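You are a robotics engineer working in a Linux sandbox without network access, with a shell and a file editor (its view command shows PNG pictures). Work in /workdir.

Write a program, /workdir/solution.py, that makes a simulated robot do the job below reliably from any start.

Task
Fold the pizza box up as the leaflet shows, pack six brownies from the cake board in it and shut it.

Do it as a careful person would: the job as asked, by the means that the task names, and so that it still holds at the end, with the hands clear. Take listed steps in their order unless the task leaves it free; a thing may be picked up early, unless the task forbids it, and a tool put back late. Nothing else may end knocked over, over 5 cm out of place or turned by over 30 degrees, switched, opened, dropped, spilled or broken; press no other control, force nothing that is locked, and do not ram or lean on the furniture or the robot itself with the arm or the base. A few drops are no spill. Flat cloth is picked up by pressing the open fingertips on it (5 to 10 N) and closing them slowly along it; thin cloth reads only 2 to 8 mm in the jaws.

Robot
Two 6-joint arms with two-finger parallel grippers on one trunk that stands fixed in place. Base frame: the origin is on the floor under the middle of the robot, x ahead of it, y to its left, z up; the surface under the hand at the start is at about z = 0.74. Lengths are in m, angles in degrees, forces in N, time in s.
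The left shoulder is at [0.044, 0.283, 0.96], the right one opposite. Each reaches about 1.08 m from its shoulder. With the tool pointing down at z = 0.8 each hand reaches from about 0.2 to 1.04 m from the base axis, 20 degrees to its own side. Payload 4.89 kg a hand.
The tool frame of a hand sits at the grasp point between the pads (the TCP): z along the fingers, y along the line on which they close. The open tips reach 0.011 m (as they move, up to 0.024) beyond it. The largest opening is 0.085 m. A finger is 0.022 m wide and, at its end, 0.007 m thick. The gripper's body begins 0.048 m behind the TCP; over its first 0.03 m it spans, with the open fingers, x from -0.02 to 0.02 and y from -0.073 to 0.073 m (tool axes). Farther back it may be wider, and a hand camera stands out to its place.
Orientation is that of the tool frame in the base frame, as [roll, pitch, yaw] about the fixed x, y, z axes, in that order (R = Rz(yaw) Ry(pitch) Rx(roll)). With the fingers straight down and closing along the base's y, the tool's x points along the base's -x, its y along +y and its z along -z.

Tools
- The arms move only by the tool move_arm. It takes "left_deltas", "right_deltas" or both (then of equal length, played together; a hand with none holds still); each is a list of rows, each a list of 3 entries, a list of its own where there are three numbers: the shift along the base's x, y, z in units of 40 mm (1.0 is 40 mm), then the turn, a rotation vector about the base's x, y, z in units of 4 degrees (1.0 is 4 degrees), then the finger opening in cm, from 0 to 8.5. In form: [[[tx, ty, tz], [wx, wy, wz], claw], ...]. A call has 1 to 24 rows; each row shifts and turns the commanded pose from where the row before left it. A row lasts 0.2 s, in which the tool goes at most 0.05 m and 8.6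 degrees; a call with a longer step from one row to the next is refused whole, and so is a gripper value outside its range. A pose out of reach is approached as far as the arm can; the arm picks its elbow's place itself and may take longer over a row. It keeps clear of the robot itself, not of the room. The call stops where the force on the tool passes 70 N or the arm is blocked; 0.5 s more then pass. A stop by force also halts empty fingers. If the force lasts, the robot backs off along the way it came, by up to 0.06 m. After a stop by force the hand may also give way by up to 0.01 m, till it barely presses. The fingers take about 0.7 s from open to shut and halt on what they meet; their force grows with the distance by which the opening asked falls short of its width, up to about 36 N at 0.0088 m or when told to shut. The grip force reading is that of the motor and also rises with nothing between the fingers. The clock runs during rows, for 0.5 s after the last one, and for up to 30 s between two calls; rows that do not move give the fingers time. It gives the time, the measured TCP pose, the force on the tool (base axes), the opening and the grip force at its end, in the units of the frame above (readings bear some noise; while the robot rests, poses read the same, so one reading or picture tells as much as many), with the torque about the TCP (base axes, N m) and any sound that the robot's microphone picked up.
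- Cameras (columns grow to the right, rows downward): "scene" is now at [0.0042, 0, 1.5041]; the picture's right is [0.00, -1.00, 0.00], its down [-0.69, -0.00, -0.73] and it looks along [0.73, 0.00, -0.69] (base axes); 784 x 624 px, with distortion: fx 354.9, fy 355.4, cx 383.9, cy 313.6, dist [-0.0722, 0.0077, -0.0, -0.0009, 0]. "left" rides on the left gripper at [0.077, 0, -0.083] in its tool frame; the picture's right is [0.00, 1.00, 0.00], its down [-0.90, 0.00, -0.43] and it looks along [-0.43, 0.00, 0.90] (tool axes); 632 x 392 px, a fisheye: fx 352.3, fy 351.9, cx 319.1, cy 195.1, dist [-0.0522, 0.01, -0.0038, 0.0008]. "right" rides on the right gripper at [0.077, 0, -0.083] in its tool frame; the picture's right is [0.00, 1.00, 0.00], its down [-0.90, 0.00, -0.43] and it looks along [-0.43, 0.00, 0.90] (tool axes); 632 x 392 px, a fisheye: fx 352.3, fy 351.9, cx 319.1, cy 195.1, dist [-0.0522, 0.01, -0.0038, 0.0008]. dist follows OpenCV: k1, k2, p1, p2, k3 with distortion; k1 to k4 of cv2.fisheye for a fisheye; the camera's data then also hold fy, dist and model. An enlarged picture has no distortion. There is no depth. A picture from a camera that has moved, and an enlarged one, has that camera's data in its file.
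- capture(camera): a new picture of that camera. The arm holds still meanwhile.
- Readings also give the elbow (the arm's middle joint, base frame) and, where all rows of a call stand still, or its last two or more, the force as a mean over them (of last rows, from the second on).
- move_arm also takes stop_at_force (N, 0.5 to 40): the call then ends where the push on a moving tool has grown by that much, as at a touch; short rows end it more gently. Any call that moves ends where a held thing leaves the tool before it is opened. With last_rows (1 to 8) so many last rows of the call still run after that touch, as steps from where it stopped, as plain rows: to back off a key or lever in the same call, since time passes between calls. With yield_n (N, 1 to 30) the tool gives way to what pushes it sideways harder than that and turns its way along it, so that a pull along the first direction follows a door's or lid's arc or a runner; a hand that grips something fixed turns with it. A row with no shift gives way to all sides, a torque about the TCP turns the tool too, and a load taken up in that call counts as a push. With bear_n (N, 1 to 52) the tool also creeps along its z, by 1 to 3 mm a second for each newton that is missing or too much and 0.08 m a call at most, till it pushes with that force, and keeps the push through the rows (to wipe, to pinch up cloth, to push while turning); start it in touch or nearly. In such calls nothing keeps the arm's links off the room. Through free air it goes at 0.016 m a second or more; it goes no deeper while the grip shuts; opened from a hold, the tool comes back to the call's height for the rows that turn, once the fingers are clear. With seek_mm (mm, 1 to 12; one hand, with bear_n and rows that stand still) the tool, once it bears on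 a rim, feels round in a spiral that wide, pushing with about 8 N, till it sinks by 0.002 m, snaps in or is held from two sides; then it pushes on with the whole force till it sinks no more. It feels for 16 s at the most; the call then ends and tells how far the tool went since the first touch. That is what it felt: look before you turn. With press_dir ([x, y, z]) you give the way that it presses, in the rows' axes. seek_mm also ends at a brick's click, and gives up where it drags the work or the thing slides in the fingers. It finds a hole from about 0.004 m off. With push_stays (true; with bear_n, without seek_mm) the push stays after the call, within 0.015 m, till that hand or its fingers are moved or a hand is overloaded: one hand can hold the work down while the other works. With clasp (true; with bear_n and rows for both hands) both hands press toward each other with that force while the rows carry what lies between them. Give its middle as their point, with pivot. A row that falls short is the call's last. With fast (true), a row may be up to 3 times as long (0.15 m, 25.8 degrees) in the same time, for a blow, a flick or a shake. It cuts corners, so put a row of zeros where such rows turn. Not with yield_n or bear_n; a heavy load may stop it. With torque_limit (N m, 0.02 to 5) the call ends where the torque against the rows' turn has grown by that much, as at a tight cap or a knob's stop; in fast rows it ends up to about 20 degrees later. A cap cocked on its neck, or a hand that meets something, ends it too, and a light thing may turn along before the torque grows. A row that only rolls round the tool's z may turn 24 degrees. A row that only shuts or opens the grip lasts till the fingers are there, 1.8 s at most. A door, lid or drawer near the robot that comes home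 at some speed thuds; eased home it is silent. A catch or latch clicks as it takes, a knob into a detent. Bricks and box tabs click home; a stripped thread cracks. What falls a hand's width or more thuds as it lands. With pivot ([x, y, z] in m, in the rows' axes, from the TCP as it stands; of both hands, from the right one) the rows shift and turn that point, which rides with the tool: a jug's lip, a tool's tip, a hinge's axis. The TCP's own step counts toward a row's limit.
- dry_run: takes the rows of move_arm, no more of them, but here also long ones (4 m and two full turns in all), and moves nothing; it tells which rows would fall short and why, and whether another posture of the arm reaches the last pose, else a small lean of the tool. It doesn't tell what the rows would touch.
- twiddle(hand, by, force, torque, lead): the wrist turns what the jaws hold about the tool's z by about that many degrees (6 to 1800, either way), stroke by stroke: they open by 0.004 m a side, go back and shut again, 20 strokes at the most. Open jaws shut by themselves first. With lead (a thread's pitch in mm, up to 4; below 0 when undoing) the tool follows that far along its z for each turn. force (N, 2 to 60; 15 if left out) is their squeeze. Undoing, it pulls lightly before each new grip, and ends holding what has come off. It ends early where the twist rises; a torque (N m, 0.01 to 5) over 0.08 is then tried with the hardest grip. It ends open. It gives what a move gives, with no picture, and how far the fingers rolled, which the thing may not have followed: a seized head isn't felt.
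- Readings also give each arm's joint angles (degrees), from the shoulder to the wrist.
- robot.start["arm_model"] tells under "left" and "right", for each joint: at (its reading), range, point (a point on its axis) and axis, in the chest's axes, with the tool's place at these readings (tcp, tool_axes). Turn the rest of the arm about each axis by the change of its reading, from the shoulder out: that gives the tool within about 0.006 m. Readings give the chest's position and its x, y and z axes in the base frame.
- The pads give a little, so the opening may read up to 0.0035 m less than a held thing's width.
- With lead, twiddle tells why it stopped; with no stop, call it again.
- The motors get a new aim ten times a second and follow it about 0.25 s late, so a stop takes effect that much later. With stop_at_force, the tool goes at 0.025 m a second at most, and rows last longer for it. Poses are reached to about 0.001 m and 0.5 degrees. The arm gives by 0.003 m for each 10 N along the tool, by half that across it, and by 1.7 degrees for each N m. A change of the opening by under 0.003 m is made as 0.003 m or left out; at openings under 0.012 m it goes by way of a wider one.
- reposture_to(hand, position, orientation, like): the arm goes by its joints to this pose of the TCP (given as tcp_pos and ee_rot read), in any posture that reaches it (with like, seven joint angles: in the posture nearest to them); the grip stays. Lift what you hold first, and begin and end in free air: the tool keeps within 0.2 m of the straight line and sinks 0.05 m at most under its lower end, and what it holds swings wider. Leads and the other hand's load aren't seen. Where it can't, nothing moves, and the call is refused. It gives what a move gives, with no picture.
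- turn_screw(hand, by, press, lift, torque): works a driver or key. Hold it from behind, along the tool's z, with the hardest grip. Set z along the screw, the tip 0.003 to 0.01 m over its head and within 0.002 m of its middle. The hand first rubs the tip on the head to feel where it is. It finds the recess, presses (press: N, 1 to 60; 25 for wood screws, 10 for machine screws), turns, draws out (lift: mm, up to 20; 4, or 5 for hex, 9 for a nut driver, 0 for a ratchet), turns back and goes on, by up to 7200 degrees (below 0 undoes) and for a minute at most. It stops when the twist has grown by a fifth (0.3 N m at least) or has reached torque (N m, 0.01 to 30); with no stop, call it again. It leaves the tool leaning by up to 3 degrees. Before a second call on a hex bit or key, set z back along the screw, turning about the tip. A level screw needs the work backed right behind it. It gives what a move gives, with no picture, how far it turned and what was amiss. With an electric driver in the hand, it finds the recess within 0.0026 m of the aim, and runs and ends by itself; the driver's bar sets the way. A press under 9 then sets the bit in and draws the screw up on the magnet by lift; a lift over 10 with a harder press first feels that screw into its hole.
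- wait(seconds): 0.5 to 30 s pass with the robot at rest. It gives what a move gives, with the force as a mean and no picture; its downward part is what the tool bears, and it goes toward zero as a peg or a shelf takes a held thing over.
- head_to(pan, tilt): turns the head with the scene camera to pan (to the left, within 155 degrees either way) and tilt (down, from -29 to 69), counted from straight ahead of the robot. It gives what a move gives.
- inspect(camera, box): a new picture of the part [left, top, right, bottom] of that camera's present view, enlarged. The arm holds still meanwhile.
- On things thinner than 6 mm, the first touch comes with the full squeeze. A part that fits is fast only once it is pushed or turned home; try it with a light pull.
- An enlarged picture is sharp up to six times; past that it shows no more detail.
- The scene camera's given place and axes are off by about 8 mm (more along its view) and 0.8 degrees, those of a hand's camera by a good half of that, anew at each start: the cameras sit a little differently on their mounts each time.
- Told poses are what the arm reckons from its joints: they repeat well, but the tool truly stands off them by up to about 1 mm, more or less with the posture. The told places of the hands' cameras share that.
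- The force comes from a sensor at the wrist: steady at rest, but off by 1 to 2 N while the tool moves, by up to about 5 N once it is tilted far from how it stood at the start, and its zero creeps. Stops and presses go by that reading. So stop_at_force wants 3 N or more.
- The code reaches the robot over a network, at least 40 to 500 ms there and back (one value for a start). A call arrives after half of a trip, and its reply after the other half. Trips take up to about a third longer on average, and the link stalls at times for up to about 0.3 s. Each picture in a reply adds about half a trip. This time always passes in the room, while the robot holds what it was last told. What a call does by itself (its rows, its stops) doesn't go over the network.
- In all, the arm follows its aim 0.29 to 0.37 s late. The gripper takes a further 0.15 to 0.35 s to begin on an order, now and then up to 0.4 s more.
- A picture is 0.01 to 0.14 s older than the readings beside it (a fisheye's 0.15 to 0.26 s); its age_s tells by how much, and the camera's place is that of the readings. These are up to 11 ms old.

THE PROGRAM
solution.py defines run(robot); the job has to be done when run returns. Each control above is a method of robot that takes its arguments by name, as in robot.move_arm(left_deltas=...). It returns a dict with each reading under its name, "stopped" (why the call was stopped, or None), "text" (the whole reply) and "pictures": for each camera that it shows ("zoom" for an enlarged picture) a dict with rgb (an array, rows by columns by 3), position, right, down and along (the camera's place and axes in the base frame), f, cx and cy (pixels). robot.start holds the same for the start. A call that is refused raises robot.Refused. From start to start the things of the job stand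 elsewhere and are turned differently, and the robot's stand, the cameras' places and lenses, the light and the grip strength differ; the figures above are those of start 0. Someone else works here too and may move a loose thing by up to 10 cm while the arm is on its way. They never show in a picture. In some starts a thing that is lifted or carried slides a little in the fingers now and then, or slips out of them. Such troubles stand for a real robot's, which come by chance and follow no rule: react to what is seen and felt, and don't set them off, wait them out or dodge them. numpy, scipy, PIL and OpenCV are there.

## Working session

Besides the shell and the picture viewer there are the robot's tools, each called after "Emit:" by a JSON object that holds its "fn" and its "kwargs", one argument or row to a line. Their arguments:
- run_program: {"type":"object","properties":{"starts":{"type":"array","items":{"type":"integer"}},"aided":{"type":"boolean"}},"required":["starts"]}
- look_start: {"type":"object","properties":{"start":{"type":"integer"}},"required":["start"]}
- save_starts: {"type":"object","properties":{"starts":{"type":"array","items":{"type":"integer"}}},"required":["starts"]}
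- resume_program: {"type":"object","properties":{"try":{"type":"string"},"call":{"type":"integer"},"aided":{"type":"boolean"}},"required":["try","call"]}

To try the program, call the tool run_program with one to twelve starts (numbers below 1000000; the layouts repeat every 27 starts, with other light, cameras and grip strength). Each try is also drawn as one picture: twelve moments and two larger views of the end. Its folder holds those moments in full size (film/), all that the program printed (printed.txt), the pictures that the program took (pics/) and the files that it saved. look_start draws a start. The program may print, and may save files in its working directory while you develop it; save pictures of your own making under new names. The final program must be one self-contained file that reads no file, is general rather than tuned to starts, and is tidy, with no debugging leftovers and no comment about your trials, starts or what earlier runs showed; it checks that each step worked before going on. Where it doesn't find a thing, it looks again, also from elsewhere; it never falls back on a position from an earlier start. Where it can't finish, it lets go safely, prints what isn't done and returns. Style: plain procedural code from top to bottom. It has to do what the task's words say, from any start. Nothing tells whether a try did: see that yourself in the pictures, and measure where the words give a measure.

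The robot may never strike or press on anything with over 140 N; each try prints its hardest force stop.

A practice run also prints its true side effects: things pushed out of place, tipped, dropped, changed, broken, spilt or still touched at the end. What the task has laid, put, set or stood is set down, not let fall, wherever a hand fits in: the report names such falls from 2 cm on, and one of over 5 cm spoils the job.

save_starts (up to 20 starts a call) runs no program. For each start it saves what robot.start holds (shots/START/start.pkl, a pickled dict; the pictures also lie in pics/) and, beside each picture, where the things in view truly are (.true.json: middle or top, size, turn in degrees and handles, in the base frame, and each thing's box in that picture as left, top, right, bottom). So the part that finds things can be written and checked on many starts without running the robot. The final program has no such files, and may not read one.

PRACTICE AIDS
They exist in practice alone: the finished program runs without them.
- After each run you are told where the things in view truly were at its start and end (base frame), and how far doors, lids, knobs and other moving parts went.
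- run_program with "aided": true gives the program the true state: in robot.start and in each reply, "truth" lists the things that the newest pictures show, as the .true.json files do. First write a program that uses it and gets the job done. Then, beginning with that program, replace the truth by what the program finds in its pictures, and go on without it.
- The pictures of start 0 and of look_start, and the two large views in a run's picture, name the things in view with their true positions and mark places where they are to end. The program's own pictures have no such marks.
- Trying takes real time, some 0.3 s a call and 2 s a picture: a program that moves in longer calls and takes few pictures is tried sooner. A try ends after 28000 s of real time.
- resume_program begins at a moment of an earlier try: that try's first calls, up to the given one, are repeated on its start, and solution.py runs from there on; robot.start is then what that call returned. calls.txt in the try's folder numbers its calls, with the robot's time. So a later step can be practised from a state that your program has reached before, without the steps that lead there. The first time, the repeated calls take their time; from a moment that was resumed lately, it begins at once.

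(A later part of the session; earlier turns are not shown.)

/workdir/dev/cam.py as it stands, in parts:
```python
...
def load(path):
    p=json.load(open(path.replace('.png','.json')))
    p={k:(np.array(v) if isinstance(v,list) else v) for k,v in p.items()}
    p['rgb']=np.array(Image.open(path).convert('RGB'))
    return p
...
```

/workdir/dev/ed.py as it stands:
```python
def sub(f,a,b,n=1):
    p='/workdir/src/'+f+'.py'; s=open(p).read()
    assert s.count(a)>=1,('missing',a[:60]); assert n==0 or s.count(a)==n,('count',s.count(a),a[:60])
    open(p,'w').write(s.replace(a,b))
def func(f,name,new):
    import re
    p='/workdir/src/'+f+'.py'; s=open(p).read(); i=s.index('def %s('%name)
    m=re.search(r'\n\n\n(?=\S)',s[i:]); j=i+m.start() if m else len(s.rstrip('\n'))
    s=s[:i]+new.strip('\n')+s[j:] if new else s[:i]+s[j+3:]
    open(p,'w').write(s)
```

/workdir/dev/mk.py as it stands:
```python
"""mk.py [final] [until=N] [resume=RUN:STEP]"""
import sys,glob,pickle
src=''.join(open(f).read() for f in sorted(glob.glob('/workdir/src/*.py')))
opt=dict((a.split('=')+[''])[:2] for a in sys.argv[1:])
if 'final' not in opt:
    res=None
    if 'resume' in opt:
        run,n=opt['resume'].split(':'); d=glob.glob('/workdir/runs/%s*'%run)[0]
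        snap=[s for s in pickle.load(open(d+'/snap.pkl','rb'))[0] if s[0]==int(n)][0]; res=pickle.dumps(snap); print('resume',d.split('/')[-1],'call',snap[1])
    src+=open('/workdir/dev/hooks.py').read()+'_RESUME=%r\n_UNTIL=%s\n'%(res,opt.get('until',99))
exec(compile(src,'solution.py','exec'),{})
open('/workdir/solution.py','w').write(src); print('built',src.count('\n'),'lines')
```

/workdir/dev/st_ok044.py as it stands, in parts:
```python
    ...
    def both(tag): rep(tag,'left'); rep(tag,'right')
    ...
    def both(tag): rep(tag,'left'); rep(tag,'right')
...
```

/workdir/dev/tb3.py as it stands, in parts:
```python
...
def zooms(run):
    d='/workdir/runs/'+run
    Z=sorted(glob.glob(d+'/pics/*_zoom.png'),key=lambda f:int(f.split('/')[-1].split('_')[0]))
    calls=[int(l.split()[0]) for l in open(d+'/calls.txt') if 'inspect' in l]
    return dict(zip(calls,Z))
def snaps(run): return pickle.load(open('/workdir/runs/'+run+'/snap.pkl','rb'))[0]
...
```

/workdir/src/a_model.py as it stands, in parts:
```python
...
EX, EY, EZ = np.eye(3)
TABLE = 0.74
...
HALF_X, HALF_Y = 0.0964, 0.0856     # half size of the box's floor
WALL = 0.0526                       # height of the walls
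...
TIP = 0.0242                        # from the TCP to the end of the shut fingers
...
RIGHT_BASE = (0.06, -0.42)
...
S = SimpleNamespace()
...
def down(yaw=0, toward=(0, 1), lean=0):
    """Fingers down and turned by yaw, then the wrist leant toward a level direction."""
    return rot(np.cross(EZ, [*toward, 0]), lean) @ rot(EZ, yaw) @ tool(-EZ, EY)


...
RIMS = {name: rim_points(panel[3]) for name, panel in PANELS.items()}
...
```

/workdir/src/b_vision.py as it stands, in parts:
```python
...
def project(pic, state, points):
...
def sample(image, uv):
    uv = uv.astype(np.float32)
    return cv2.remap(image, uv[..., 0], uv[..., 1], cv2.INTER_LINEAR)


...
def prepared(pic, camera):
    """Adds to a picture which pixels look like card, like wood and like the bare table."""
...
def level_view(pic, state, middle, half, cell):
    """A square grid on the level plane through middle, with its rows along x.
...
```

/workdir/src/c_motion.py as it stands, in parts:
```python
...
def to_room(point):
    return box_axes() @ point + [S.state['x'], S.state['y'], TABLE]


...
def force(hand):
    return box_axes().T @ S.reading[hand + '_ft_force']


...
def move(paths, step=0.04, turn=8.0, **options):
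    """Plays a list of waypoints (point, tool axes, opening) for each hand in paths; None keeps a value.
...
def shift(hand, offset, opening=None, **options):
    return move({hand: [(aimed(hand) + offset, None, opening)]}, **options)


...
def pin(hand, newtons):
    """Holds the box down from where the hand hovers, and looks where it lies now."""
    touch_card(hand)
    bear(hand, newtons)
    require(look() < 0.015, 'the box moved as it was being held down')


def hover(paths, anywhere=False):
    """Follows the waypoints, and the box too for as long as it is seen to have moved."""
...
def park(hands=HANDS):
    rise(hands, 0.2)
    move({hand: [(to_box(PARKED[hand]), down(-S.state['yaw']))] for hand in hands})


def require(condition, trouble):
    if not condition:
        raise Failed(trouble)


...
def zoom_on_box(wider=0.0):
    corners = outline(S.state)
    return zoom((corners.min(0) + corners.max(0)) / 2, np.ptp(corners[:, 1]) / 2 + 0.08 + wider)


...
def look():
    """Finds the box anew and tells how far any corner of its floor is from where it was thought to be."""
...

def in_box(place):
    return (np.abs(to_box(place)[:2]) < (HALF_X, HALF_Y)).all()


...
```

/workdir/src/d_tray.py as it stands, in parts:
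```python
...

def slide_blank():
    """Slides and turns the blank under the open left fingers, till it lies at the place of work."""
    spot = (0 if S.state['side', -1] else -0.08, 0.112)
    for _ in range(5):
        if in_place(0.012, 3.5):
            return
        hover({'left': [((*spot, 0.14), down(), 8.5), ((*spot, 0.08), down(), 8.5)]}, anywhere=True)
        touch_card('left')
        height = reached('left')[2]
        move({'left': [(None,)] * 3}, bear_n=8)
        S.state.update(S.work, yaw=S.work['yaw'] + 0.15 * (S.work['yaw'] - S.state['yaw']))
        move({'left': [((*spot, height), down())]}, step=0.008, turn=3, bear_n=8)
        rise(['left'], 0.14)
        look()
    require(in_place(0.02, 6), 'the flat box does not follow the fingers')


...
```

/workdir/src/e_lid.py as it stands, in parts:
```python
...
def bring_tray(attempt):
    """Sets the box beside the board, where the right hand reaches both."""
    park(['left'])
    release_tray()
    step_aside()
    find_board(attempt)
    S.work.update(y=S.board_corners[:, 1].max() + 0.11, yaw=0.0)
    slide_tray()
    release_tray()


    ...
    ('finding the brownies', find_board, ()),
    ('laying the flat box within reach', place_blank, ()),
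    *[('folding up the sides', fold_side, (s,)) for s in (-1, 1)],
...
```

View /workdir/o.jpg

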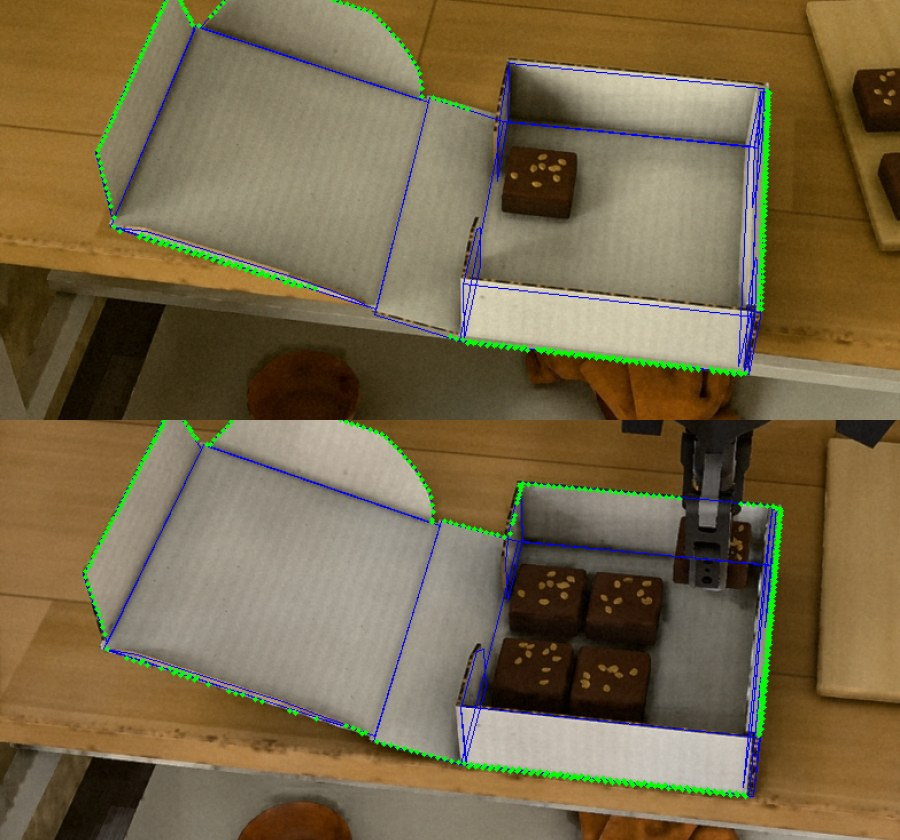

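```bash
cd /workdir && cat > /tmp/e.py <<'E'
exec(open('/workdir/dev/ed.py').read())
sub('c_motion','''def in_box(place):''','''def table_edge():
    """How far ahead the table begins in front of the board; 0 if that is not to be seen."""
    middle = np.array([0.6, S.board[1] + 0.02, TABLE])
    pic = zoom(middle, 0.22)
    grid, uv, _ = level_view(pic, S.state, middle, 0.11, 0.002)
    off_table = sample(pic['bare'], uv).mean(1) < 0.3
    return max(grid[off_table, 0, 0] + 0.025, default=0)


def in_box(place):''')
sub('e_lid','''    """Sets the box beside the board, where the right hand reaches both."""''','''    """Sets the box beside the board, well on the table, where the right hand reaches both."""''')
sub('e_lid','''    S.work.update(y=S.board_corners[:, 1].max() + 0.11, yaw=0.0)
''','''    y = S.board_corners[:, 1].max() + 0.11
    farthest = min(0.79, RIGHT_BASE[0] - 0.033 + np.sqrt(0.9 ** 2 - (y - 0.02 - RIGHT_BASE[1]) ** 2))
    S.work.update(x=max(0.7, min(table_edge() + HALF_X + 0.02, farthest)), y=y, yaw=0.0)
''')
sub('d_tray','''def slide_blank():''','''def under_leaflet():
    """The points along the blank's far edge beyond which there is card instead of table."""
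    pic = zoom_on_box()
    rims = [RIMS[name] for name in (('ear', 1, -1), ('side', 1), ('ear', 1, 1), ('wing', 1))]
    points = np.vstack([(rim + 0.005 * outward)[outward[:, 0] > 0.7] for rim, outward in rims])
    uv = project(pic, S.state, [[to_room(point) for point in points]])
    return points[sample(pic['card'], uv)[0] > 0.5]


def free_blank(attempt):
    """Eases the leaflet off the blank if it stands on its edge, as it would be dragged along."""
    covered = under_leaflet()
    if len(covered) < 3:
        return
    turn = down(0, (-1, 0), 38)
    goal = np.array([HALF_X + WALL + 0.008 + 0.004 * attempt, covered[:, 1].mean(), 0.016]) - turn @ (0, 0, TIP)
    hover({'left': [(goal + (-0.07, 0, 0.1), turn, 0)],
           'right': [((-0.06, -0.04, 0.14), down(), 8.5), ((-0.06, -0.04, 0.08), down(), 8.5)]}, anywhere=True)
    pin('right', 15)
    move({'left': [(goal - 0.06 * EX,)]})
    move({'left': [(goal,)]}, step=0.004, stop_at_force=15)
    shift('left', (-0.05, 0, 0.03))
    park()
    look()
    require(len(under_leaflet()) < 3, 'the leaflet stands on the flat box')


def slide_blank():''')
sub('e_lid','''    ('laying the flat''','''    ('freeing the flat box', free_blank, ()),
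    ('laying the flat''')
E
python3 /tmp/e.py; cat > /tmp/t.py <<'E'
__name__='x'; exec(open('/workdir/dev/tb3.py').read())
exec(open('/workdir/src/c_motion.py').read()); exec(open('/workdir/src/d_tray.py').read())
for run in sorted(os.listdir('/workdir/runs')):
    if run[:3] not in ('048','049'): continue
    Z=zooms(run); sn=snaps(run); vars(S).update(sn[2][2])
    zoom=lambda *a: prepared(load(Z[sn[1][1]+1]),'scene'); e=table_edge()
    zoom=lambda *a: prepared(load(Z[sn[1][1]]),'scene'); c=under_leaflet()
    print(run,'edge %.3f'%e,'board',S.board,len(c),c[:,1])
E
python3 /tmp/t.py; python3 dev/mk.py until=4
```

```text
048_start0 edge 0.607 board [ 0.79 -0.23  0.75] 0 []
048_start6 edge 0.557 board [ 0.72 -0.17  0.75] 1 [0.14]
049_start1 edge 0.559 board [ 0.72 -0.22  0.75] 0 []
049_start10 edge 0.557 board [ 0.74 -0.02  0.75] 0 []
049_start11 edge 0.653 board [ 0.85 -0.17  0.75] 0 []
049_start15 edge 0.559 board [ 0.74 -0.09  0.75] 14 [0.11 0.12 0.12 0.12 0.13 0.13 0.14 0.14 0.17 0.18 0.18 0.18 0.19 0.19]
049_start2 edge 0.609 board [ 0.81 -0.1   0.75] 1 [-0.14]
049_start3 edge 0.733 board [ 0.69 -0.09  0.75] 0 []
049_start5 edge 0.557 board [ 0.72 -0.04  0.75] 0 []
049_start8 edge 0.559 board [ 0.72 -0.1   0.75] 0 []
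built 1495 lines
```

```bash
cd /workdir && cat > /tmp/e.py <<'E'
exec(open('/workdir/dev/ed.py').read())
sub('c_motion','''    off_table = sample(pic['bare'], uv).mean(1) < 0.3
''','''    off_table = (sample(pic['bare'], uv).mean(1) < 0.3) & (grid[:, 0, 0] < S.board_corners[:, 0].min())
''')
E
python3 /tmp/e.py; python3 /tmp/t.py | cut -c1-24 | tr '\n' ';'; python3 dev/mk.py
```

```text
048_start0 edge 0.607 bo;048_start6 edge 0.557 bo;049_start1 edge 0.559 bo;049_start10 edge 0.557 b;049_start11 edge 0.653 b;049_start15 edge 0.559 b;049_start2 edge 0.609 bo;049_start3 edge 0.557 bo;049_start5 edge 0.557 bo;049_start8 edge 0.559 bo;built 1495 lines
```

Emit:
{"fn": "run_program", "kwargs": {
  "starts": [15,4,7,9,12,13],
  "aided": true
}}

```text
start 15: the program ran to its end; ended at 137 s after 85 calls; force stops 0; side effects: none; picture: runs/053_start15/film.png
truly, at the start (base frame, m): pizza box middle [0.767, 0.212, 0.741], turned -4.0 degrees; brownie middle [0.663, -0.136, 0.76], turned -89.0 degrees; pizza box inside top [0.767, 0.213, 0.743], turned -4.0 degrees; brownie middle [0.74, -0.054, 0.76], turned -88.0 degrees; brownie middle [0.743, -0.132, 0.76], turned -88.0 degrees; brownie middle [0.823, -0.129, 0.76], turned -88.0 degrees; brownie middle [0.66, -0.058, 0.76], turned -84.0 degrees; brownie middle [0.82, -0.051, 0.76], turned -84.0 degrees; pizza box left side middle [0.645, 0.221, 0.741], turned to 0.4 degrees (shut 90.0, open 0.0); pizza box left back ear middle [0.653, 0.332, 0.742], turned to 0.3 degrees (shut 90.0, open 0.0); pizza box left front ear middle [0.637, 0.109, 0.741], turned to 0.0 degrees (shut 90.0, open 0.0); pizza box left lid wing middle [0.671, 0.443, 0.743], turned to -0.0 degrees (shut 90.0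, open 0.0); pizza box back wall middle [0.775, 0.324, 0.741], turned to -0.0 degrees (shut 90.0, open 0.0); folded teal t-shirt middle [0.735, -0.3, 0.771], turned -89.0 degrees; pizza box front wall middle [0.759, 0.1, 0.741], turned to -0.0 degrees (shut 90.0, open 0.0); pizza box wall top middle [0.756, 0.071, 0.741], turned to 0.0 degrees (shut 90.0, open 0.0)
truly, at the end (base frame, m): pizza box middle [0.78, 0.229, 0.742], turned -17.0 degrees; brownie middle [0.663, -0.136, 0.76], turned -89.0 degrees; pizza box inside top [0.781, 0.23, 0.743], turned -17.0 degrees; brownie middle [0.74, -0.054, 0.76], turned -88.0 degrees; brownie middle [0.743, -0.132, 0.76], turned -88.0 degrees; brownie middle [0.823, -0.129, 0.76], turned -88.0 degrees; brownie middle [0.66, -0.058, 0.76], turned -84.0 degrees; brownie middle [0.82, -0.051, 0.76], turned -84.0 degrees; pizza box left lid wing middle [0.736, 0.475, 0.743], turned to -0.0 degrees (shut 90.0, open 0.0); pizza box left back ear middle [0.695, 0.371, 0.742], turned to 0.3 degrees (shut 90.0, open 0.0); folded teal t-shirt middle [0.735, -0.3, 0.771], turned -89.0 degrees; folded teal t-shirt middle [0.745, -0.296, 0.75], turned -91.0 degrees; pizza box left side middle [0.663, 0.264, 0.741], turned to 0.4 degrees (shut 90.0, open 0.0); pizza box lid middle [0.843, 0.439, 0.743], turned to 0.2 degrees (shut 90.0, open 0.0); pizza box lid flap middle [0.872, 0.538, 0.744], turned to -0.9 degrees (shut 90.0, open 0.0)
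truly, parts that move: pizza box left side turns from 90 (shut) to 0 (open) degrees: 0.4 at the start, 0.4 to 0.4 on the way, 0.4 at the end; pizza box left back ear turns from 90 (shut) to 0 (open) degrees: 0.3 at the start, 0.3 to 0.3 on the way, 0.3 at the end; pizza box left front ear turns from 90 (shut) to 0 (open) degrees: 0 at the start, 0 to 0 on the way, 0 at the end; pizza box left lid wing turns from 90 (shut) to 0 (open) degrees: -0 at the start, -0 to -0 on the way, -0 at the end; pizza box back wall turns from 90 (shut) to 0 (open) degrees: -0 at the start, -0 to 1 on the way, 0.6 at the end; pizza box front wall turns from 90 (shut) to 0 (open) degrees: -0 at the start, -0 to -0 on the way, 0 at the end; pizza box wall top turns from 90 (shut) to 0 (open) degrees: 0 at the start, 0 to 0 on the way, 0 at the end; pizza box lid flap turns from 90 (shut) to 0 (open) degrees: -0.4 at the start, -0.9 to -0.4 on the way, -0.9 at the end
Stopped because the leaflet stands on the flat box. Not done: freeing the flat box, laying the flat box within reach, folding up the sides, folding in the ears, raising the front wall, creasing the inner wall, rolling the front wall over, tucking in the back ears, raising the lid, folding in the wings, folding in the flap, bringing the box to the board, packing the brownies, tucking in the wings, shutting the lid.

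start 4: the program ran to its end; ended at 893 s after 462 calls; force stops 0; side effects: none; picture: runs/053_start4/film.png
truly, at the start (base frame, m): pizza box middle [0.784, 0.187, 0.741], turned 7.0 degrees; brownie middle [0.85, -0.183, 0.76], turned -96.0 degrees; pizza box inside top [0.784, 0.189, 0.742], turned 7.0 degrees; brownie middle [0.691, -0.166, 0.76], turned -98.0 degrees; brownie middle [0.699, -0.089, 0.76], turned -92.0 degrees; brownie middle [0.779, -0.097, 0.76], turned -96.0 degrees; brownie middle [0.858, -0.105, 0.76], turned -93.0 degrees; brownie middle [0.771, -0.175, 0.76], turned -97.0 degrees; pizza box left back ear middle [0.65, 0.284, 0.741], turned to 0.0 degrees (shut 90.0, open 0.0); pizza box left side middle [0.663, 0.173, 0.741], turned to 0.0 degrees (shut 90.0, open 0.0); pizza box back wall middle [0.771, 0.298, 0.741], turned to -0.0 degrees (shut 90.0, open 0.0); pizza box left lid wing middle [0.646, 0.396, 0.741], turned to 0.0 degrees (shut 90.0, open 0.0); pizza box left front ear middle [0.676, 0.062, 0.741], turned to -0.0 degrees (shut 90.0, open 0.0); pizza box lid middle [0.759, 0.405, 0.741], turned to 0.0 degrees (shut 90.0, open 0.0); pizza box front wall middle [0.797, 0.076, 0.741], turned to -0.0 degrees (shut 90.0, open 0.0); folded teal t-shirt middle [0.785, -0.35, 0.771], turned -89.0 degrees
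truly, at the end (base frame, m): pizza box middle [0.725, 0.058, 0.741], turned 0.0 degrees; pizza box inside top [0.725, 0.06, 0.742], turned 0.0 degrees; brownie middle [0.758, 0.065, 0.752], turned -90.0 degrees; brownie middle [0.758, 0.016, 0.752], turned -90.0 degrees; folded teal t-shirt middle [0.785, -0.35, 0.771], turned -89.0 degrees; folded teal t-shirt middle [0.795, -0.346, 0.75], turned -91.0 degrees
truly, parts that move: pizza box left back ear turns from 90 (shut) to 0 (open) degrees: 0 at the start, -73.1 to 172 on the way, 91.4 at the end; pizza box left side turns from 90 (shut) to 0 (open) degrees: 0 at the start, -0.1 to 160.8 on the way, 89.5 at the end; pizza box back wall turns from 90 (shut) to 0 (open) degrees: -0 at the start, -0.4 to 90.5 on the way, 90.3 at the end; pizza box left lid wing turns from 90 (shut) to 0 (open) degrees: 0 at the start, 0 to 109.2 on the way, 88 at the end; pizza box left front ear turns from 90 (shut) to 0 (open) degrees: -0 at the start, -73.1 to 157.6 on the way, 89.6 at the end; pizza box lid turns from 90 (shut) to 0 (open) degrees: 0 at the start, -0.7 to 92 on the way, 92 at the end; pizza box front wall turns from 90 (shut) to 0 (open) degrees: -0 at the start, -1 to 90.6 on the way, 89.5 at the end; pizza box lid flap turns from 90 (shut) to 0 (open) degrees: 0 at the start, 0 to 124.4 on the way, 88.2 at the end
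The box is folded, packed with six brownies and shut.

start 7: the program ran to its end; ended at 972 s after 486 calls; force stops 0; side effects: none; picture: runs/053_start7/film.png
truly, at the start (base frame, m): pizza box middle [0.785, 0.186, 0.741], turned -14.0 degrees; brownie middle [0.705, -0.18, 0.76], turned -89.0 degrees; pizza box inside top [0.785, 0.188, 0.742], turned -14.0 degrees; brownie middle [0.625, -0.182, 0.76], turned -90.0 degrees; brownie middle [0.623, -0.104, 0.76], turned -85.0 degrees; brownie middle [0.703, -0.102, 0.76], turned -89.0 degrees; brownie middle [0.785, -0.178, 0.76], turned -89.0 degrees; brownie middle [0.783, -0.1, 0.76], turned -85.0 degrees; pizza box left front ear middle [0.638, 0.109, 0.741], turned to -0.0 degrees (shut 90.0, open 0.0); pizza box left side middle [0.666, 0.217, 0.741], turned to 0.0 degrees (shut 90.0, open 0.0); folded teal t-shirt middle [0.735, -0.35, 0.771], turned -89.0 degrees; folded teal t-shirt middle [0.745, -0.346, 0.75], turned -91.0 degrees; pizza box front wall middle [0.757, 0.078, 0.741], turned to -0.0 degrees (shut 90.0, open 0.0); pizza box left back ear middle [0.694, 0.325, 0.741], turned to 0.0 degrees (shut 90.0, open 0.0); pizza box wall top middle [0.75, 0.05, 0.741], turned to -0.0 degrees (shut 90.0, open 0.0); pizza box inner wall middle [0.742, 0.022, 0.741], turned to -0.0 degrees (shut 90.0, open 0.0)
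truly, at the end (base frame, m): pizza box middle [0.703, 0.046, 0.741], turned 0.0 degrees; brownie middle [0.737, 0.1, 0.752], turned -90.0 degrees; pizza box inside top [0.703, 0.047, 0.742], turned 0.0 degrees; brownie middle [0.671, 0.099, 0.752], turned -90.0 degrees; brownie middle [0.737, 0.052, 0.752], turned -89.0 degrees; brownie middle [0.67, 0.05, 0.752], turned -89.0 degrees; brownie middle [0.736, 0.004, 0.752], turned -89.0 degrees; brownie middle [0.671, 0.003, 0.752], turned -89.0 degrees; folded teal t-shirt middle [0.735, -0.35, 0.771], turned -89.0 degrees; folded teal t-shirt middle [0.745, -0.346, 0.75], turned -91.0 degrees
truly, parts that move: pizza box left front ear turns from 90 (shut) to 0 (open) degrees: -0 at the start, -76.6 to 157.9 on the way, 89.6 at the end; pizza box left side turns from 90 (shut) to 0 (open) degrees: 0 at the start, 0 to 161.9 on the way, 89.5 at the end; pizza box front wall turns from 90 (shut) to 0 (open) degrees: -0 at the start, -2.4 to 90.6 on the way, 89.5 at the end; pizza box left back ear turns from 90 (shut) to 0 (open) degrees: 0 at the start, -77.6 to 172 on the way, 91.7 at the end; pizza box wall top turns from 90 (shut) to 0 (open) degrees: -0 at the start, -0.1 to 91.4 on the way, 85.8 at the end; pizza box inner wall turns from 90 (shut) to 0 (open) degrees: -0 at the start, -0 to 121.9 on the way, 93.4 at the end; pizza box left lid wing turns from 90 (shut) to 0 (open) degrees: 0 at the start, 0 to 109.6 on the way, 88 at the end; pizza box lid flap turns from 90 (shut) to 0 (open) degrees: 0 at the start, -0.9 to 124.1 on the way, 88.2 at the end
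The box is folded, packed with six brownies and shut.

start 9: the program ran to its end; ended at 893 s after 478 calls; force stops 0; side effects: none; picture: runs/053_start9/film.png
truly, at the start (base frame, m): pizza box middle [0.837, 0.196, 0.741], turned -13.0 degrees; brownie middle [0.8, -0.139, 0.76], turned -90.0 degrees; pizza box inside top [0.837, 0.198, 0.742], turned -13.0 degrees; brownie middle [0.72, -0.061, 0.76], turned -90.0 degrees; brownie middle [0.72, -0.139, 0.76], turned -91.0 degrees; brownie middle [0.8, -0.061, 0.76], turned -86.0 degrees; brownie middle [0.64, -0.061, 0.76], turned -86.0 degrees; brownie middle [0.64, -0.139, 0.76], turned -92.0 degrees; folded teal t-shirt middle [0.735, -0.3, 0.771], turned -89.0 degrees; folded teal t-shirt middle [0.745, -0.296, 0.75], turned -91.0 degrees; cake board middle [0.72, -0.1, 0.745], turned -90.0 degrees; pizza box left side middle [0.718, 0.223, 0.741], turned to 0.0 degrees (shut 90.0, open 0.0); pizza box left back ear middle [0.743, 0.332, 0.741], turned to 0.0 degrees (shut 90.0, open 0.0); pizza box left front ear middle [0.693, 0.114, 0.741], turned to -0.0 degrees (shut 90.0, open 0.0); pizza box back wall middle [0.862, 0.305, 0.741], turned to -0.0 degrees (shut 90.0, open 0.0); pizza box left lid wing middle [0.777, 0.439, 0.741], turned to 0.0 degrees (shut 90.0, open 0.0)
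truly, at the end (base frame, m): pizza box middle [0.703, 0.085, 0.741], turned -1.0 degrees; brownie middle [0.738, 0.138, 0.752], turned -91.0 degrees; pizza box inside top [0.703, 0.087, 0.742], turned -1.0 degrees; brownie middle [0.672, 0.139, 0.752], turned -90.0 degrees; brownie middle [0.737, 0.09, 0.752], turned -91.0 degrees; brownie middle [0.672, 0.09, 0.752], turned -91.0 degrees; brownie middle [0.739, 0.042, 0.752], turned -90.0 degrees; brownie middle [0.673, 0.042, 0.752], turned -90.0 degrees; folded teal t-shirt middle [0.735, -0.3, 0.771], turned -89.0 degrees; folded teal t-shirt middle [0.745, -0.296, 0.75], turned -91.0 degrees
truly, parts that move: pizza box left side turns from 90 (shut) to 0 (open) degrees: 0 at the start, 0 to 162 on the way, 89.4 at the end; pizza box left back ear turns from 90 (shut) to 0 (open) degrees: 0 at the start, -77.8 to 172 on the way, 90.5 at the end; pizza box left front ear turns from 90 (shut) to 0 (open) degrees: -0 at the start, -76.6 to 157.3 on the way, 89.6 at the end; pizza box back wall turns from 90 (shut) to 0 (open) degrees: -0 at the start, -0.4 to 90.5 on the way, 90.5 at the end; pizza box left lid wing turns from 90 (shut) to 0 (open) degrees: 0 at the start, -0.2 to 109 on the way, 88 at the end; pizza box front wall turns from 90 (shut) to 0 (open) degrees: -0 at the start, -2.2 to 90.5 on the way, 89.5 at the end; pizza box wall top turns from 90 (shut) to 0 (open) degrees: -0 at the start, -0.1 to 91.2 on the way, 85.1 at the end; pizza box inner wall turns from 90 (shut) to 0 (open) degrees: -0 at the start, -0.5 to 118.5 on the way, 94 at the end
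The box is folded, packed with six brownies and shut.

start 12: the program ran to its end; ended at 901 s after 515 calls; force stops 0; side effects: none; picture: runs/053_start12/film.png
truly, at the start (base frame, m): pizza box middle [0.699, 0.172, 0.741], turned -23.0 degrees; brownie middle [0.773, -0.106, 0.76], turned -87.0 degrees; pizza box inside top [0.7, 0.173, 0.742], turned -23.0 degrees; brownie middle [0.613, -0.105, 0.76], turned -87.0 degrees; brownie middle [0.693, -0.183, 0.76], turned -91.0 degrees; brownie middle [0.773, -0.184, 0.76], turned -91.0 degrees; brownie middle [0.693, -0.105, 0.76], turned -90.0 degrees; brownie middle [0.613, -0.183, 0.76], turned -92.0 degrees; folded teal t-shirt middle [0.735, -0.349, 0.771], turned -89.0 degrees; folded teal t-shirt middle [0.745, -0.345, 0.75], turned -91.0 degrees; pizza box left front ear middle [0.543, 0.117, 0.741], turned to -0.0 degrees (shut 90.0, open 0.0); pizza box left side middle [0.586, 0.22, 0.741], turned to 0.0 degrees (shut 90.0, open 0.0); pizza box front wall middle [0.655, 0.069, 0.741], turned to -0.0 degrees (shut 90.0, open 0.0); pizza box left back ear middle [0.63, 0.322, 0.741], turned to 0.0 degrees (shut 90.0, open 0.0); pizza box wall top middle [0.644, 0.042, 0.741], turned to -0.0 degrees (shut 90.0, open 0.0); cake board middle [0.693, -0.144, 0.745], turned -90.0 degrees
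truly, at the end (base frame, m): pizza box middle [0.702, 0.039, 0.741], turned 0.0 degrees; brownie middle [0.734, 0.094, 0.752], turned -89.0 degrees; pizza box inside top [0.702, 0.04, 0.742], turned 0.0 degrees; brownie middle [0.735, 0.045, 0.752], turned -89.0 degrees; brownie middle [0.735, -0.003, 0.752], turned -89.0 degrees; brownie middle [0.67, -0.004, 0.752], turned -89.0 degrees; folded teal t-shirt middle [0.735, -0.349, 0.771], turned -89.0 degrees; folded teal t-shirt middle [0.745, -0.345, 0.75], turned -91.0 degrees
truly, parts that move: pizza box left front ear turns from 90 (shut) to 0 (open) degrees: -0 at the start, -75.9 to 157.3 on the way, 89.6 at the end; pizza box left side turns from 90 (shut) to 0 (open) degrees: 0 at the start, 0 to 161.6 on the way, 90.5 at the end; pizza box front wall turns from 90 (shut) to 0 (open) degrees: -0 at the start, -1.4 to 92.3 on the way, 89.5 at the end; pizza box left back ear turns from 90 (shut) to 0 (open) degrees: 0 at the start, -75.8 to 172 on the way, 90.6 at the end; pizza box wall top turns from 90 (shut) to 0 (open) degrees: -0 at the start, -0.1 to 92.7 on the way, 85.7 at the end; pizza box left lid wing turns from 90 (shut) to 0 (open) degrees: 0 at the start, 0 to 109.7 on the way, 88.1 at the end; pizza box lid flap turns from 90 (shut) to 0 (open) degrees: 0 at the start, 0 to 124.5 on the way, 88.4 at the end; pizza box lid turns from 90 (shut) to 0 (open) degrees: 0 at the start, -0.5 to 91.9 on the way, 91.9 at the end
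The box is folded, packed with six brownies and shut.

start 13: the program ran to its end; ended at 834 s after 474 calls; force stops 0; side effects: none; picture: runs/053_start13/film.png
truly, at the start (base frame, m): pizza box middle [0.805, 0.135, 0.741], turned 18.0 degrees; brownie middle [0.736, -0.223, 0.76], turned -87.0 degrees; pizza box inside top [0.804, 0.137, 0.742], turned 18.0 degrees; brownie middle [0.895, -0.21, 0.76], turned -86.0 degrees; brownie middle [0.73, -0.145, 0.76], turned -82.0 degrees; brownie middle [0.81, -0.139, 0.76], turned -85.0 degrees; brownie middle [0.889, -0.133, 0.76], turned -82.0 degrees; brownie middle [0.816, -0.217, 0.76], turned -86.0 degrees; folded teal t-shirt middle [0.785, -0.399, 0.771], turned -89.0 degrees; pizza box left back ear middle [0.654, 0.203, 0.741], turned to 0.0 degrees (shut 90.0, open 0.0); folded teal t-shirt middle [0.795, -0.395, 0.75], turned -91.0 degrees; pizza box left lid wing middle [0.628, 0.312, 0.741], turned to 0.0 degrees (shut 90.0, open 0.0); pizza box left side middle [0.688, 0.097, 0.741], turned to 0.0 degrees (shut 90.0, open 0.0); pizza box back wall middle [0.77, 0.242, 0.741], turned to -0.0 degrees (shut 90.0, open 0.0); pizza box lid middle [0.737, 0.344, 0.741], turned to 0.0 degrees (shut 90.0, open 0.0); cake board middle [0.813, -0.178, 0.745], turned -85.0 degrees
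truly, at the end (base frame, m): pizza box middle [0.725, 0.017, 0.741], turned 0.0 degrees; brownie middle [0.757, 0.07, 0.752], turned -90.0 degrees; pizza box inside top [0.725, 0.018, 0.742], turned 0.0 degrees; brownie middle [0.757, 0.022, 0.752], turned -90.0 degrees; brownie middle [0.758, -0.027, 0.752], turned -89.0 degrees; folded teal t-shirt middle [0.785, -0.399, 0.771], turned -89.0 degrees; folded teal t-shirt middle [0.795, -0.395, 0.75], turned -91.0 degrees
truly, parts that move: pizza box left back ear turns from 90 (shut) to 0 (open) degrees: 0 at the start, -71.5 to 172 on the way, 90 at the end; pizza box left lid wing turns from 90 (shut) to 0 (open) degrees: 0 at the start, -0.4 to 108.6 on the way, 88 at the end; pizza box left side turns from 90 (shut) to 0 (open) degrees: 0 at the start, -0.2 to 160.3 on the way, 89.4 at the end; pizza box back wall turns from 90 (shut) to 0 (open) degrees: -0 at the start, -0.3 to 90.5 on the way, 90.3 at the end; pizza box lid turns from 90 (shut) to 0 (open) degrees: 0 at the start, -0.5 to 92 on the way, 92 at the end; pizza box lid flap turns from 90 (shut) to 0 (open) degrees: 0 at the start, -0.3 to 124.7 on the way, 88.3 at the end; pizza box left front ear turns from 90 (shut) to 0 (open) degrees: -0 at the start, -71.6 to 157.7 on the way, 89.6 at the end; pizza box front wall turns from 90 (shut) to 0 (open) degrees: -0 at the start, -1.5 to 90.5 on the way, 89.5 at the end
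The box is folded, packed with six brownies and shut.
```

```bash
cd /workdir; W=170 ./g 053 '^FAIL|NOMATCH|Error'
```

```text
== runs/053_start12
 LOOK 28 place_blank:758/slide_blank NOMATCH box(-11.8 -5.6 -11.9) q0 | true 
== runs/053_start13
 LOOK 473 shut_lid:1301/look NOMATCH box(0.7 1.4 -0.1) q0 lid=88 q0 lid=88 | true 
== runs/053_start15
FAIL 2 free_blank () 0 call 30 something slipped in the fingers | rlw=3 box(9.0 2.8 -2.7)
FAIL 2 free_blank () 1 call 50 the leaflet stands on the flat box | box(-0.1 0.4 -0.1)
FAIL 2 free_blank () 2 call 63 something slipped in the fingers | box(9.3 3.5 -3.5)
FAIL 2 free_blank () 3 call 84 the leaflet stands on the flat box | box(-0.0 0.1 -0.6)
== runs/053_start4
== runs/053_start7
== runs/053_start9
```

```bash
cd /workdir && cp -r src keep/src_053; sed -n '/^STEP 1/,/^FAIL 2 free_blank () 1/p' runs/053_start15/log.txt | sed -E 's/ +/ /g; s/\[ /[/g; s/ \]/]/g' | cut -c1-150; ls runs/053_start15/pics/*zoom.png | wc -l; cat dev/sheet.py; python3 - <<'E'
import glob,cv2,numpy as np
Z=sorted(glob.glob('/workdir/runs/053_start15/pics/*zoom.png'))
ims=[cv2.imread(Z[i])[60:420,100:700] for i in (4,6,7,11,12,-1)]
cv2.imwrite('/workdir/o.jpg',np.vstack([np.hstack(ims[:3]),np.hstack(ims[3:])]))
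E
```

```text
STEP 1 find_board () call 18 t22 (0.767 0.212 -4.2) box(0.1 0.1 0.2) 
 m 20 free_blank:724/hover l[72.2 149.6 135.8] F[0.2 0.2 1.2] w0.0 r[-59.9 -39.2 81.1] F[0.3 0.1 0.6] w85.2 rlw=3 box(0.1 0.1 0.2)
 LOOK 21 free_blank:724/hover ok box(0.1 0.1 0.1) q263 | true rlw=3
 m 22 free_blank:724/hover l[72.4 149.6 135.8] F[0.1 -0.1 0.9] w0.0 r[-59.6 -39.5 80.8] F[-0.4 -0.1 0.2] w85.2 rlw=3 box(0.1 0.1 0.1)
 m 23 free_blank:726/pin r[-59.5 -39.6 41.] F[-0.1 0.2 0.7] w85.2 rlw=3 box(0.1 0.1 0.1)
 m 24 free_blank:726/pin r[-60. -39.6 13.1] F[-0.9 0.4 1.5] w85.2 STOP 17 (right hand): the force on the tool changed by as mu rlw=3 box(0.1 0.1 0.1)
 m 25 free_blank:726/pin r[-59.3 -39.2 12.5] F[-3.8 -3.4 14.8] w85.7 rbe=2 rlw=3 box(0.1 0.1 0.1)
 LOOK 26 free_blank:726/pin ok box(0.2 0.1 0.3) q236 | true rbe=2 rlw=3
 m 27 free_blank:727 l[81.7 149.2 35.9] F[0. 0. 1.2] w0.0 rbe=2 rlw=3 box(0.2 0.1 0.3)
 m 28 free_blank:728 l[138.9 146.9 37.1] F[-11.8 -6.2 4.1] w0.0 OFF4 rlw=3 box(10.0 2.8 -2.7)
 m 29 free_blank:729/shift l[92. 149.2 65.4] F[0.2 -0.3 1.2] w0.0 rlw=3 box(10.0 2.8 -2.7)
 m 30 free_blank:730/park l[92.2 150.3 127.3] F[0.3 -0.2 0.8] w0.0 r[-59.8 -40.1 87.8] F[0.1 0.2 -0.4] w85.2 STOP 3 (right hand): the held thing left 
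FAIL 2 free_blank () 0 call 30 something slipped in the fingers | rlw=3 box(9.0 2.8 -2.7)
 m 31 clear_hands:1321/rise l[92.3 150.5 219.7] F[0.3 -0.3 1.] w0.0 box(9.0 2.8 -2.7)
 m 32 clear_hands:1321/rise r[-59.3 -40.7 220.] F[-0.1 -0. -0.4] w85.2 rlw=3 box(9.0 3.8 -3.7)
 m 33 clear_hands:1324/park l[-242.4 320.1 310.4] F[0.3 0.6 -0.4] w0.0 r[-164. -726.4 310.4] F[-0.2 0.5 -0.5] w85.2 box(7.8 5.7 -3.7)
 m 35 free_blank:724/hover l[75.4 103.6 135.4] F[0.2 -0.3 0.7] w0.0 r[-60.1 -40.1 80.4] F[-0.3 -0.1 0.2] w85.2 box(5.7 6.5 -4.7)
 LOOK 36 free_blank:724/hover ok box(-0.1 0.6 -0.2) q248 | true 
 m 37 free_blank:724/hover l[76. 103.7 135.7] F[0.3 -0.2 1.] w0.0 r[-60.2 -40.2 80.5] F[-0.3 -0.1 0.4] w85.2 box(-0.1 0.6 -0.2)
 LOOK 38 free_blank:724/hover ok box(0.2 0.3 -0.1) q259 | true 
 m 39 free_blank:724/hover l[76. 103.6 135.5] F[0.1 -0.4 1.] w0.0 r[-60.1 -40.1 80.6] F[-0.2 -0.3 0.] w85.2 box(0.2 0.3 -0.1)
 m 40 free_blank:726/pin r[-59.9 -39.8 40.4] F[-0.2 -0.3 0.5] w85.2 box(0.0 1.2 -0.1)
 m 41 free_blank:726/pin r[-60.5 -39.8 12.9] F[-0.4 0.3 1.4] w85.2 STOP 17 (right hand): the force on the tool changed by as mu box(-1.1 2.1 -1.1)
 m 42 free_blank:726/pin r[-60.1 -39.8 12.5] F[-3.3 -2.5 14.3] w85.7 box(-1.1 2.1 -1.1)
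 LOOK 43 free_blank:726/pin ok box(0.3 0.1 -0.2) q240 | true 
 m 44 free_blank:727 l[85.3 103.5 36.3] F[0. -0.1 1.2] w0.0 rlw=2 box(0.3 0.1 -0.2)
 m 45 free_blank:728 l[143.4 102.8 36.3] F[-6.5 -2.4 1.7] w0.0 OFF4 rlw=2 box(2.3 0.4 -0.2)
 m 46 free_blank:729/shift l[95.5 103.4 65.7] F[0.6 -0.7 1.1] w0.0 rlw=2 box(2.3 0.4 -0.2)
 m 47 free_blank:730/park l[95.5 103.6 200.8] F[0.6 0.1 0.1] w0.0 r[-57.6 -43.3 190.3] F[-0. -0.3 -0.9] w85.2 OFF10 rlw=2 box(2.3 0.4 -1.2)
 m 48 free_blank:730/park l[-276.2 283.8 311.] F[0.1 -0.1 -0.1] w0.0 r[-94.7 -747.5 311.8] F[-0.1 -0.3 0.1] w85.2 box(1.0 2.2 -1.2)
 LOOK 49 free_blank:731/look ok box(-0.1 0.4 -0.1) q324 | true 
FAIL 2 free_blank () 1 call 50 the leaflet stands on the flat box | box(-0.1 0.4 -0.1)
22
import sys,glob
from PIL import Image,ImageDraw
run=sorted(glob.glob('/workdir/runs/*'))[-1] if sys.argv[1]=='last' else glob.glob('/workdir/runs/'+sys.argv[1]+'*')[0]
pat=sys.argv[2] if len(sys.argv)>2 else 'zoom'
fs=[f for f in sorted(glob.glob(run+'/pics/*.png')) if any(x in f.split('/')[-1] for x in pat.split(','))]
if len(sys.argv)>3: fs=eval('fs['+sys.argv[3]+']')
w=int(sys.argv[4]) if len(sys.argv)>4 else 392
n=min(len(fs),max(1,1568//w)); h=int(w*0.8)
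M=Image.new('RGB',(n*w,((len(fs)+n-1)//n)*h))
for i,f in enumerate(fs):
    m=Image.open(f).convert('RGB'); m.thumbnail((w,h)); ImageDraw.Draw(m).text((3,3),f.split('/')[-1][:-4],fill=(255,0,0)); M.paste(m,((i%n)*w,(i//n)*h))
M.save('/workdir/o.jpg',quality=88); print(run,len(fs))
```

View /workdir/o.jpg

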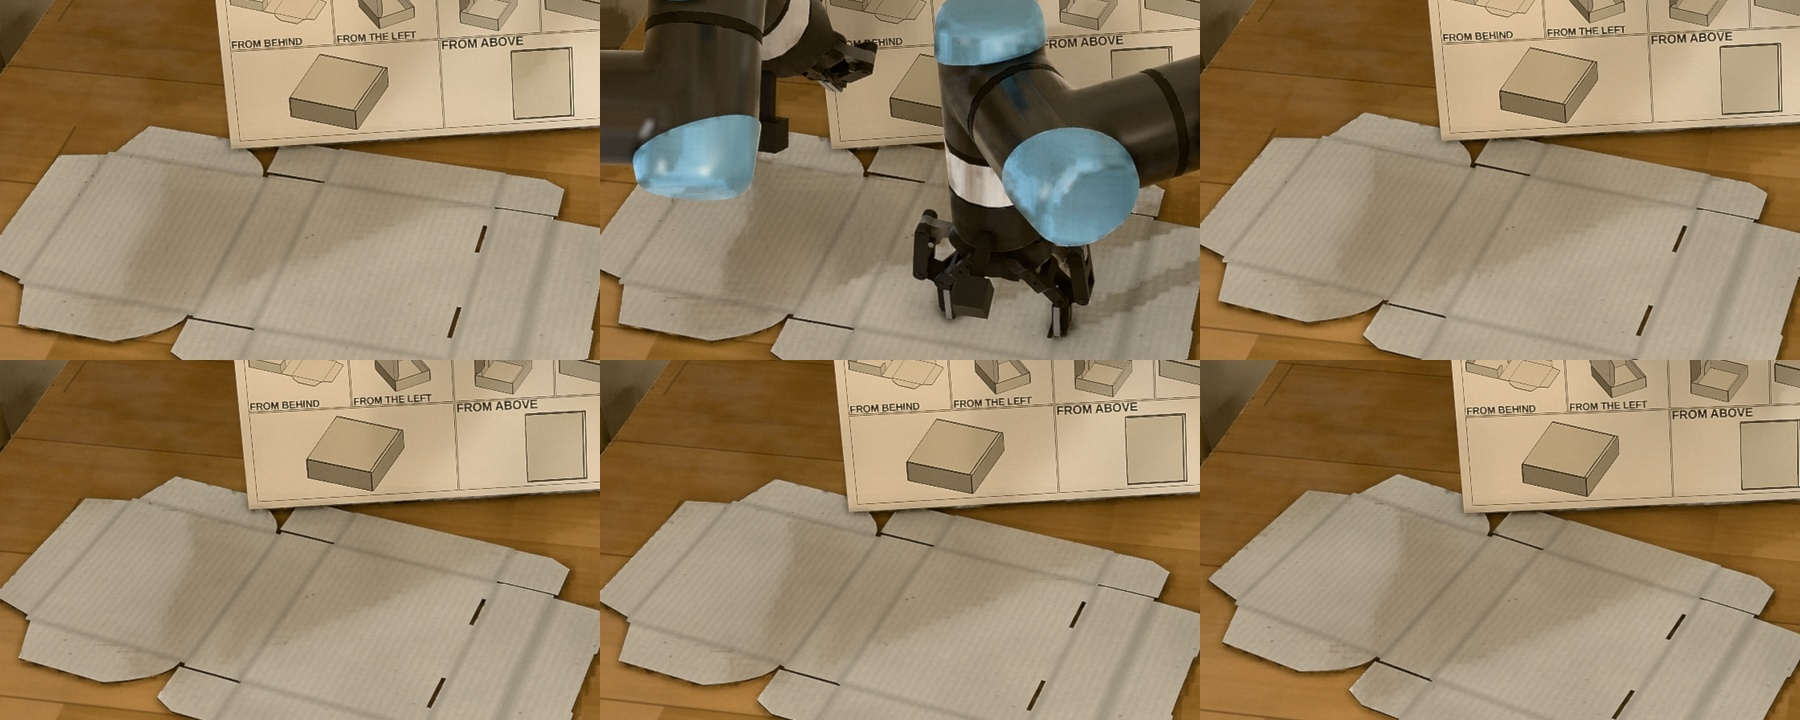

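```bash
cd /workdir && cat > /tmp/e.py <<'E'
exec(open('/workdir/dev/ed.py').read())
func('d_tray','free_blank','''
def free_blank(attempt):
    """Eases the leaflet off the blank if it stands on its edge, as it would be dragged along."""
    covered = under_leaflet()
    if len(covered) < 3:
        return
    turn, holder = down(0, (-1, 0.5), 42), down(0, (-0.6, -1), 38)
    y = covered[:, 1].max() - 0.025
    goal = np.array([HALF_X + WALL + 0.008 + 0.004 * attempt, y, 0.014]) - turn @ (0, 0, TIP)
    held = np.array([-0.06, np.clip(y - 0.1, -0.06, 0.06), 0])
    hover({'left': [(goal + (-0.06, 0.02, 0.1), turn, 0)],
           'right': [(held + 0.14 * EZ, holder, 0), (held + 0.09 * EZ, holder, 0)]}, anywhere=True)
    pin('right', 50)
    move({'left': [(goal - 0.06 * EX,)]})
    zero = force('left')
    for _ in range(4):
        move({'left': [(goal,)] * 8}, step=0.003)
        if np.linalg.norm(force('left') - zero) < 5 and look() < 0.003:
            break
    shift('left', (-0.05, 0, 0.03))
    park()
    look()
    require(len(under_leaflet()) < 3, 'the leaflet stands on the flat box')
''')
E
python3 /tmp/e.py; python3 dev/mk.py until=4 resume=053_start15:2
```

```text
resume 053_start15 call 18
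built 1501 lines
```

Emit:
{"fn": "resume_program", "kwargs": {
  "try": "053_start15",
  "call": 18,
  "aided": true
}}

```text
start 15: the program ran to its end; ended at 177 s after 85 calls; force stops 0; side effects: none; picture: runs/054_start15/film.png
truly, at the start (base frame, m): pizza box middle [0.767, 0.212, 0.741], turned -4.0 degrees; brownie middle [0.663, -0.136, 0.76], turned -89.0 degrees; pizza box inside top [0.767, 0.213, 0.743], turned -4.0 degrees; brownie middle [0.74, -0.054, 0.76], turned -88.0 degrees; brownie middle [0.743, -0.132, 0.76], turned -88.0 degrees; brownie middle [0.823, -0.129, 0.76], turned -88.0 degrees; brownie middle [0.66, -0.058, 0.76], turned -84.0 degrees; brownie middle [0.82, -0.051, 0.76], turned -84.0 degrees; pizza box left side middle [0.645, 0.221, 0.741], turned to 0.4 degrees (shut 90.0, open 0.0); pizza box left back ear middle [0.653, 0.332, 0.742], turned to 0.3 degrees (shut 90.0, open 0.0); pizza box left front ear middle [0.637, 0.109, 0.741], turned to 0.0 degrees (shut 90.0, open 0.0); pizza box left lid wing middle [0.671, 0.443, 0.743], turned to -0.0 degrees (shut 90.0, open 0.0); pizza box back wall middle [0.775, 0.324, 0.741], turned to -0.0 degrees (shut 90.0, open 0.0); folded teal t-shirt middle [0.735, -0.3, 0.771], turned -89.0 degrees; pizza box front wall middle [0.759, 0.1, 0.741], turned to -0.0 degrees (shut 90.0, open 0.0); pizza box wall top middle [0.756, 0.071, 0.741], turned to 0.0 degrees (shut 90.0, open 0.0)
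truly, at the end (base frame, m): pizza box middle [0.8, 0.218, 0.741], turned -20.0 degrees; brownie middle [0.663, -0.136, 0.76], turned -89.0 degrees; pizza box inside top [0.8, 0.22, 0.743], turned -20.0 degrees; brownie middle [0.74, -0.054, 0.76], turned -88.0 degrees; brownie middle [0.743, -0.132, 0.76], turned -88.0 degrees; brownie middle [0.823, -0.129, 0.76], turned -88.0 degrees; brownie middle [0.66, -0.058, 0.76], turned -84.0 degrees; brownie middle [0.82, -0.051, 0.76], turned -84.0 degrees; pizza box left lid wing middle [0.772, 0.467, 0.743], turned to -0.0 degrees (shut 90.0, open 0.0); folded teal t-shirt middle [0.735, -0.3, 0.771], turned -89.0 degrees; pizza box left back ear middle [0.724, 0.365, 0.742], turned to 0.5 degrees (shut 90.0, open 0.0); folded teal t-shirt middle [0.745, -0.296, 0.75], turned -91.0 degrees; pizza box left side middle [0.685, 0.261, 0.742], turned to 0.9 degrees (shut 90.0, open 0.0)
truly, parts that move: pizza box left side turns from 90 (shut) to 0 (open) degrees: 0.4 at the start, 0.4 to 0.9 on the way, 0.9 at the end; pizza box left back ear turns from 90 (shut) to 0 (open) degrees: 0.3 at the start, 0.3 to 0.5 on the way, 0.5 at the end; pizza box left front ear turns from 90 (shut) to 0 (open) degrees: 0 at the start, 0 to 0.3 on the way, 0.3 at the end; pizza box left lid wing turns from 90 (shut) to 0 (open) degrees: -0 at the start, -0 to -0 on the way, -0 at the end; pizza box back wall turns from 90 (shut) to 0 (open) degrees: -0 at the start, -0 to 1.2 on the way, 0.8 at the end; pizza box front wall turns from 90 (shut) to 0 (open) degrees: -0 at the start, -0 to 0.5 on the way, 0.5 at the end; pizza box wall top turns from 90 (shut) to 0 (open) degrees: 0 at the start, 0 to 0 on the way, 0 at the end;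 pizza box lid flap turns from 90 (shut) to 0 (open) degrees: -0.4 at the start, -0.9 to -0.4 on the way, -0.9 at the end
Stopped because the leaflet stands on the flat box. Not done: freeing the flat box, laying the flat box within reach.
```

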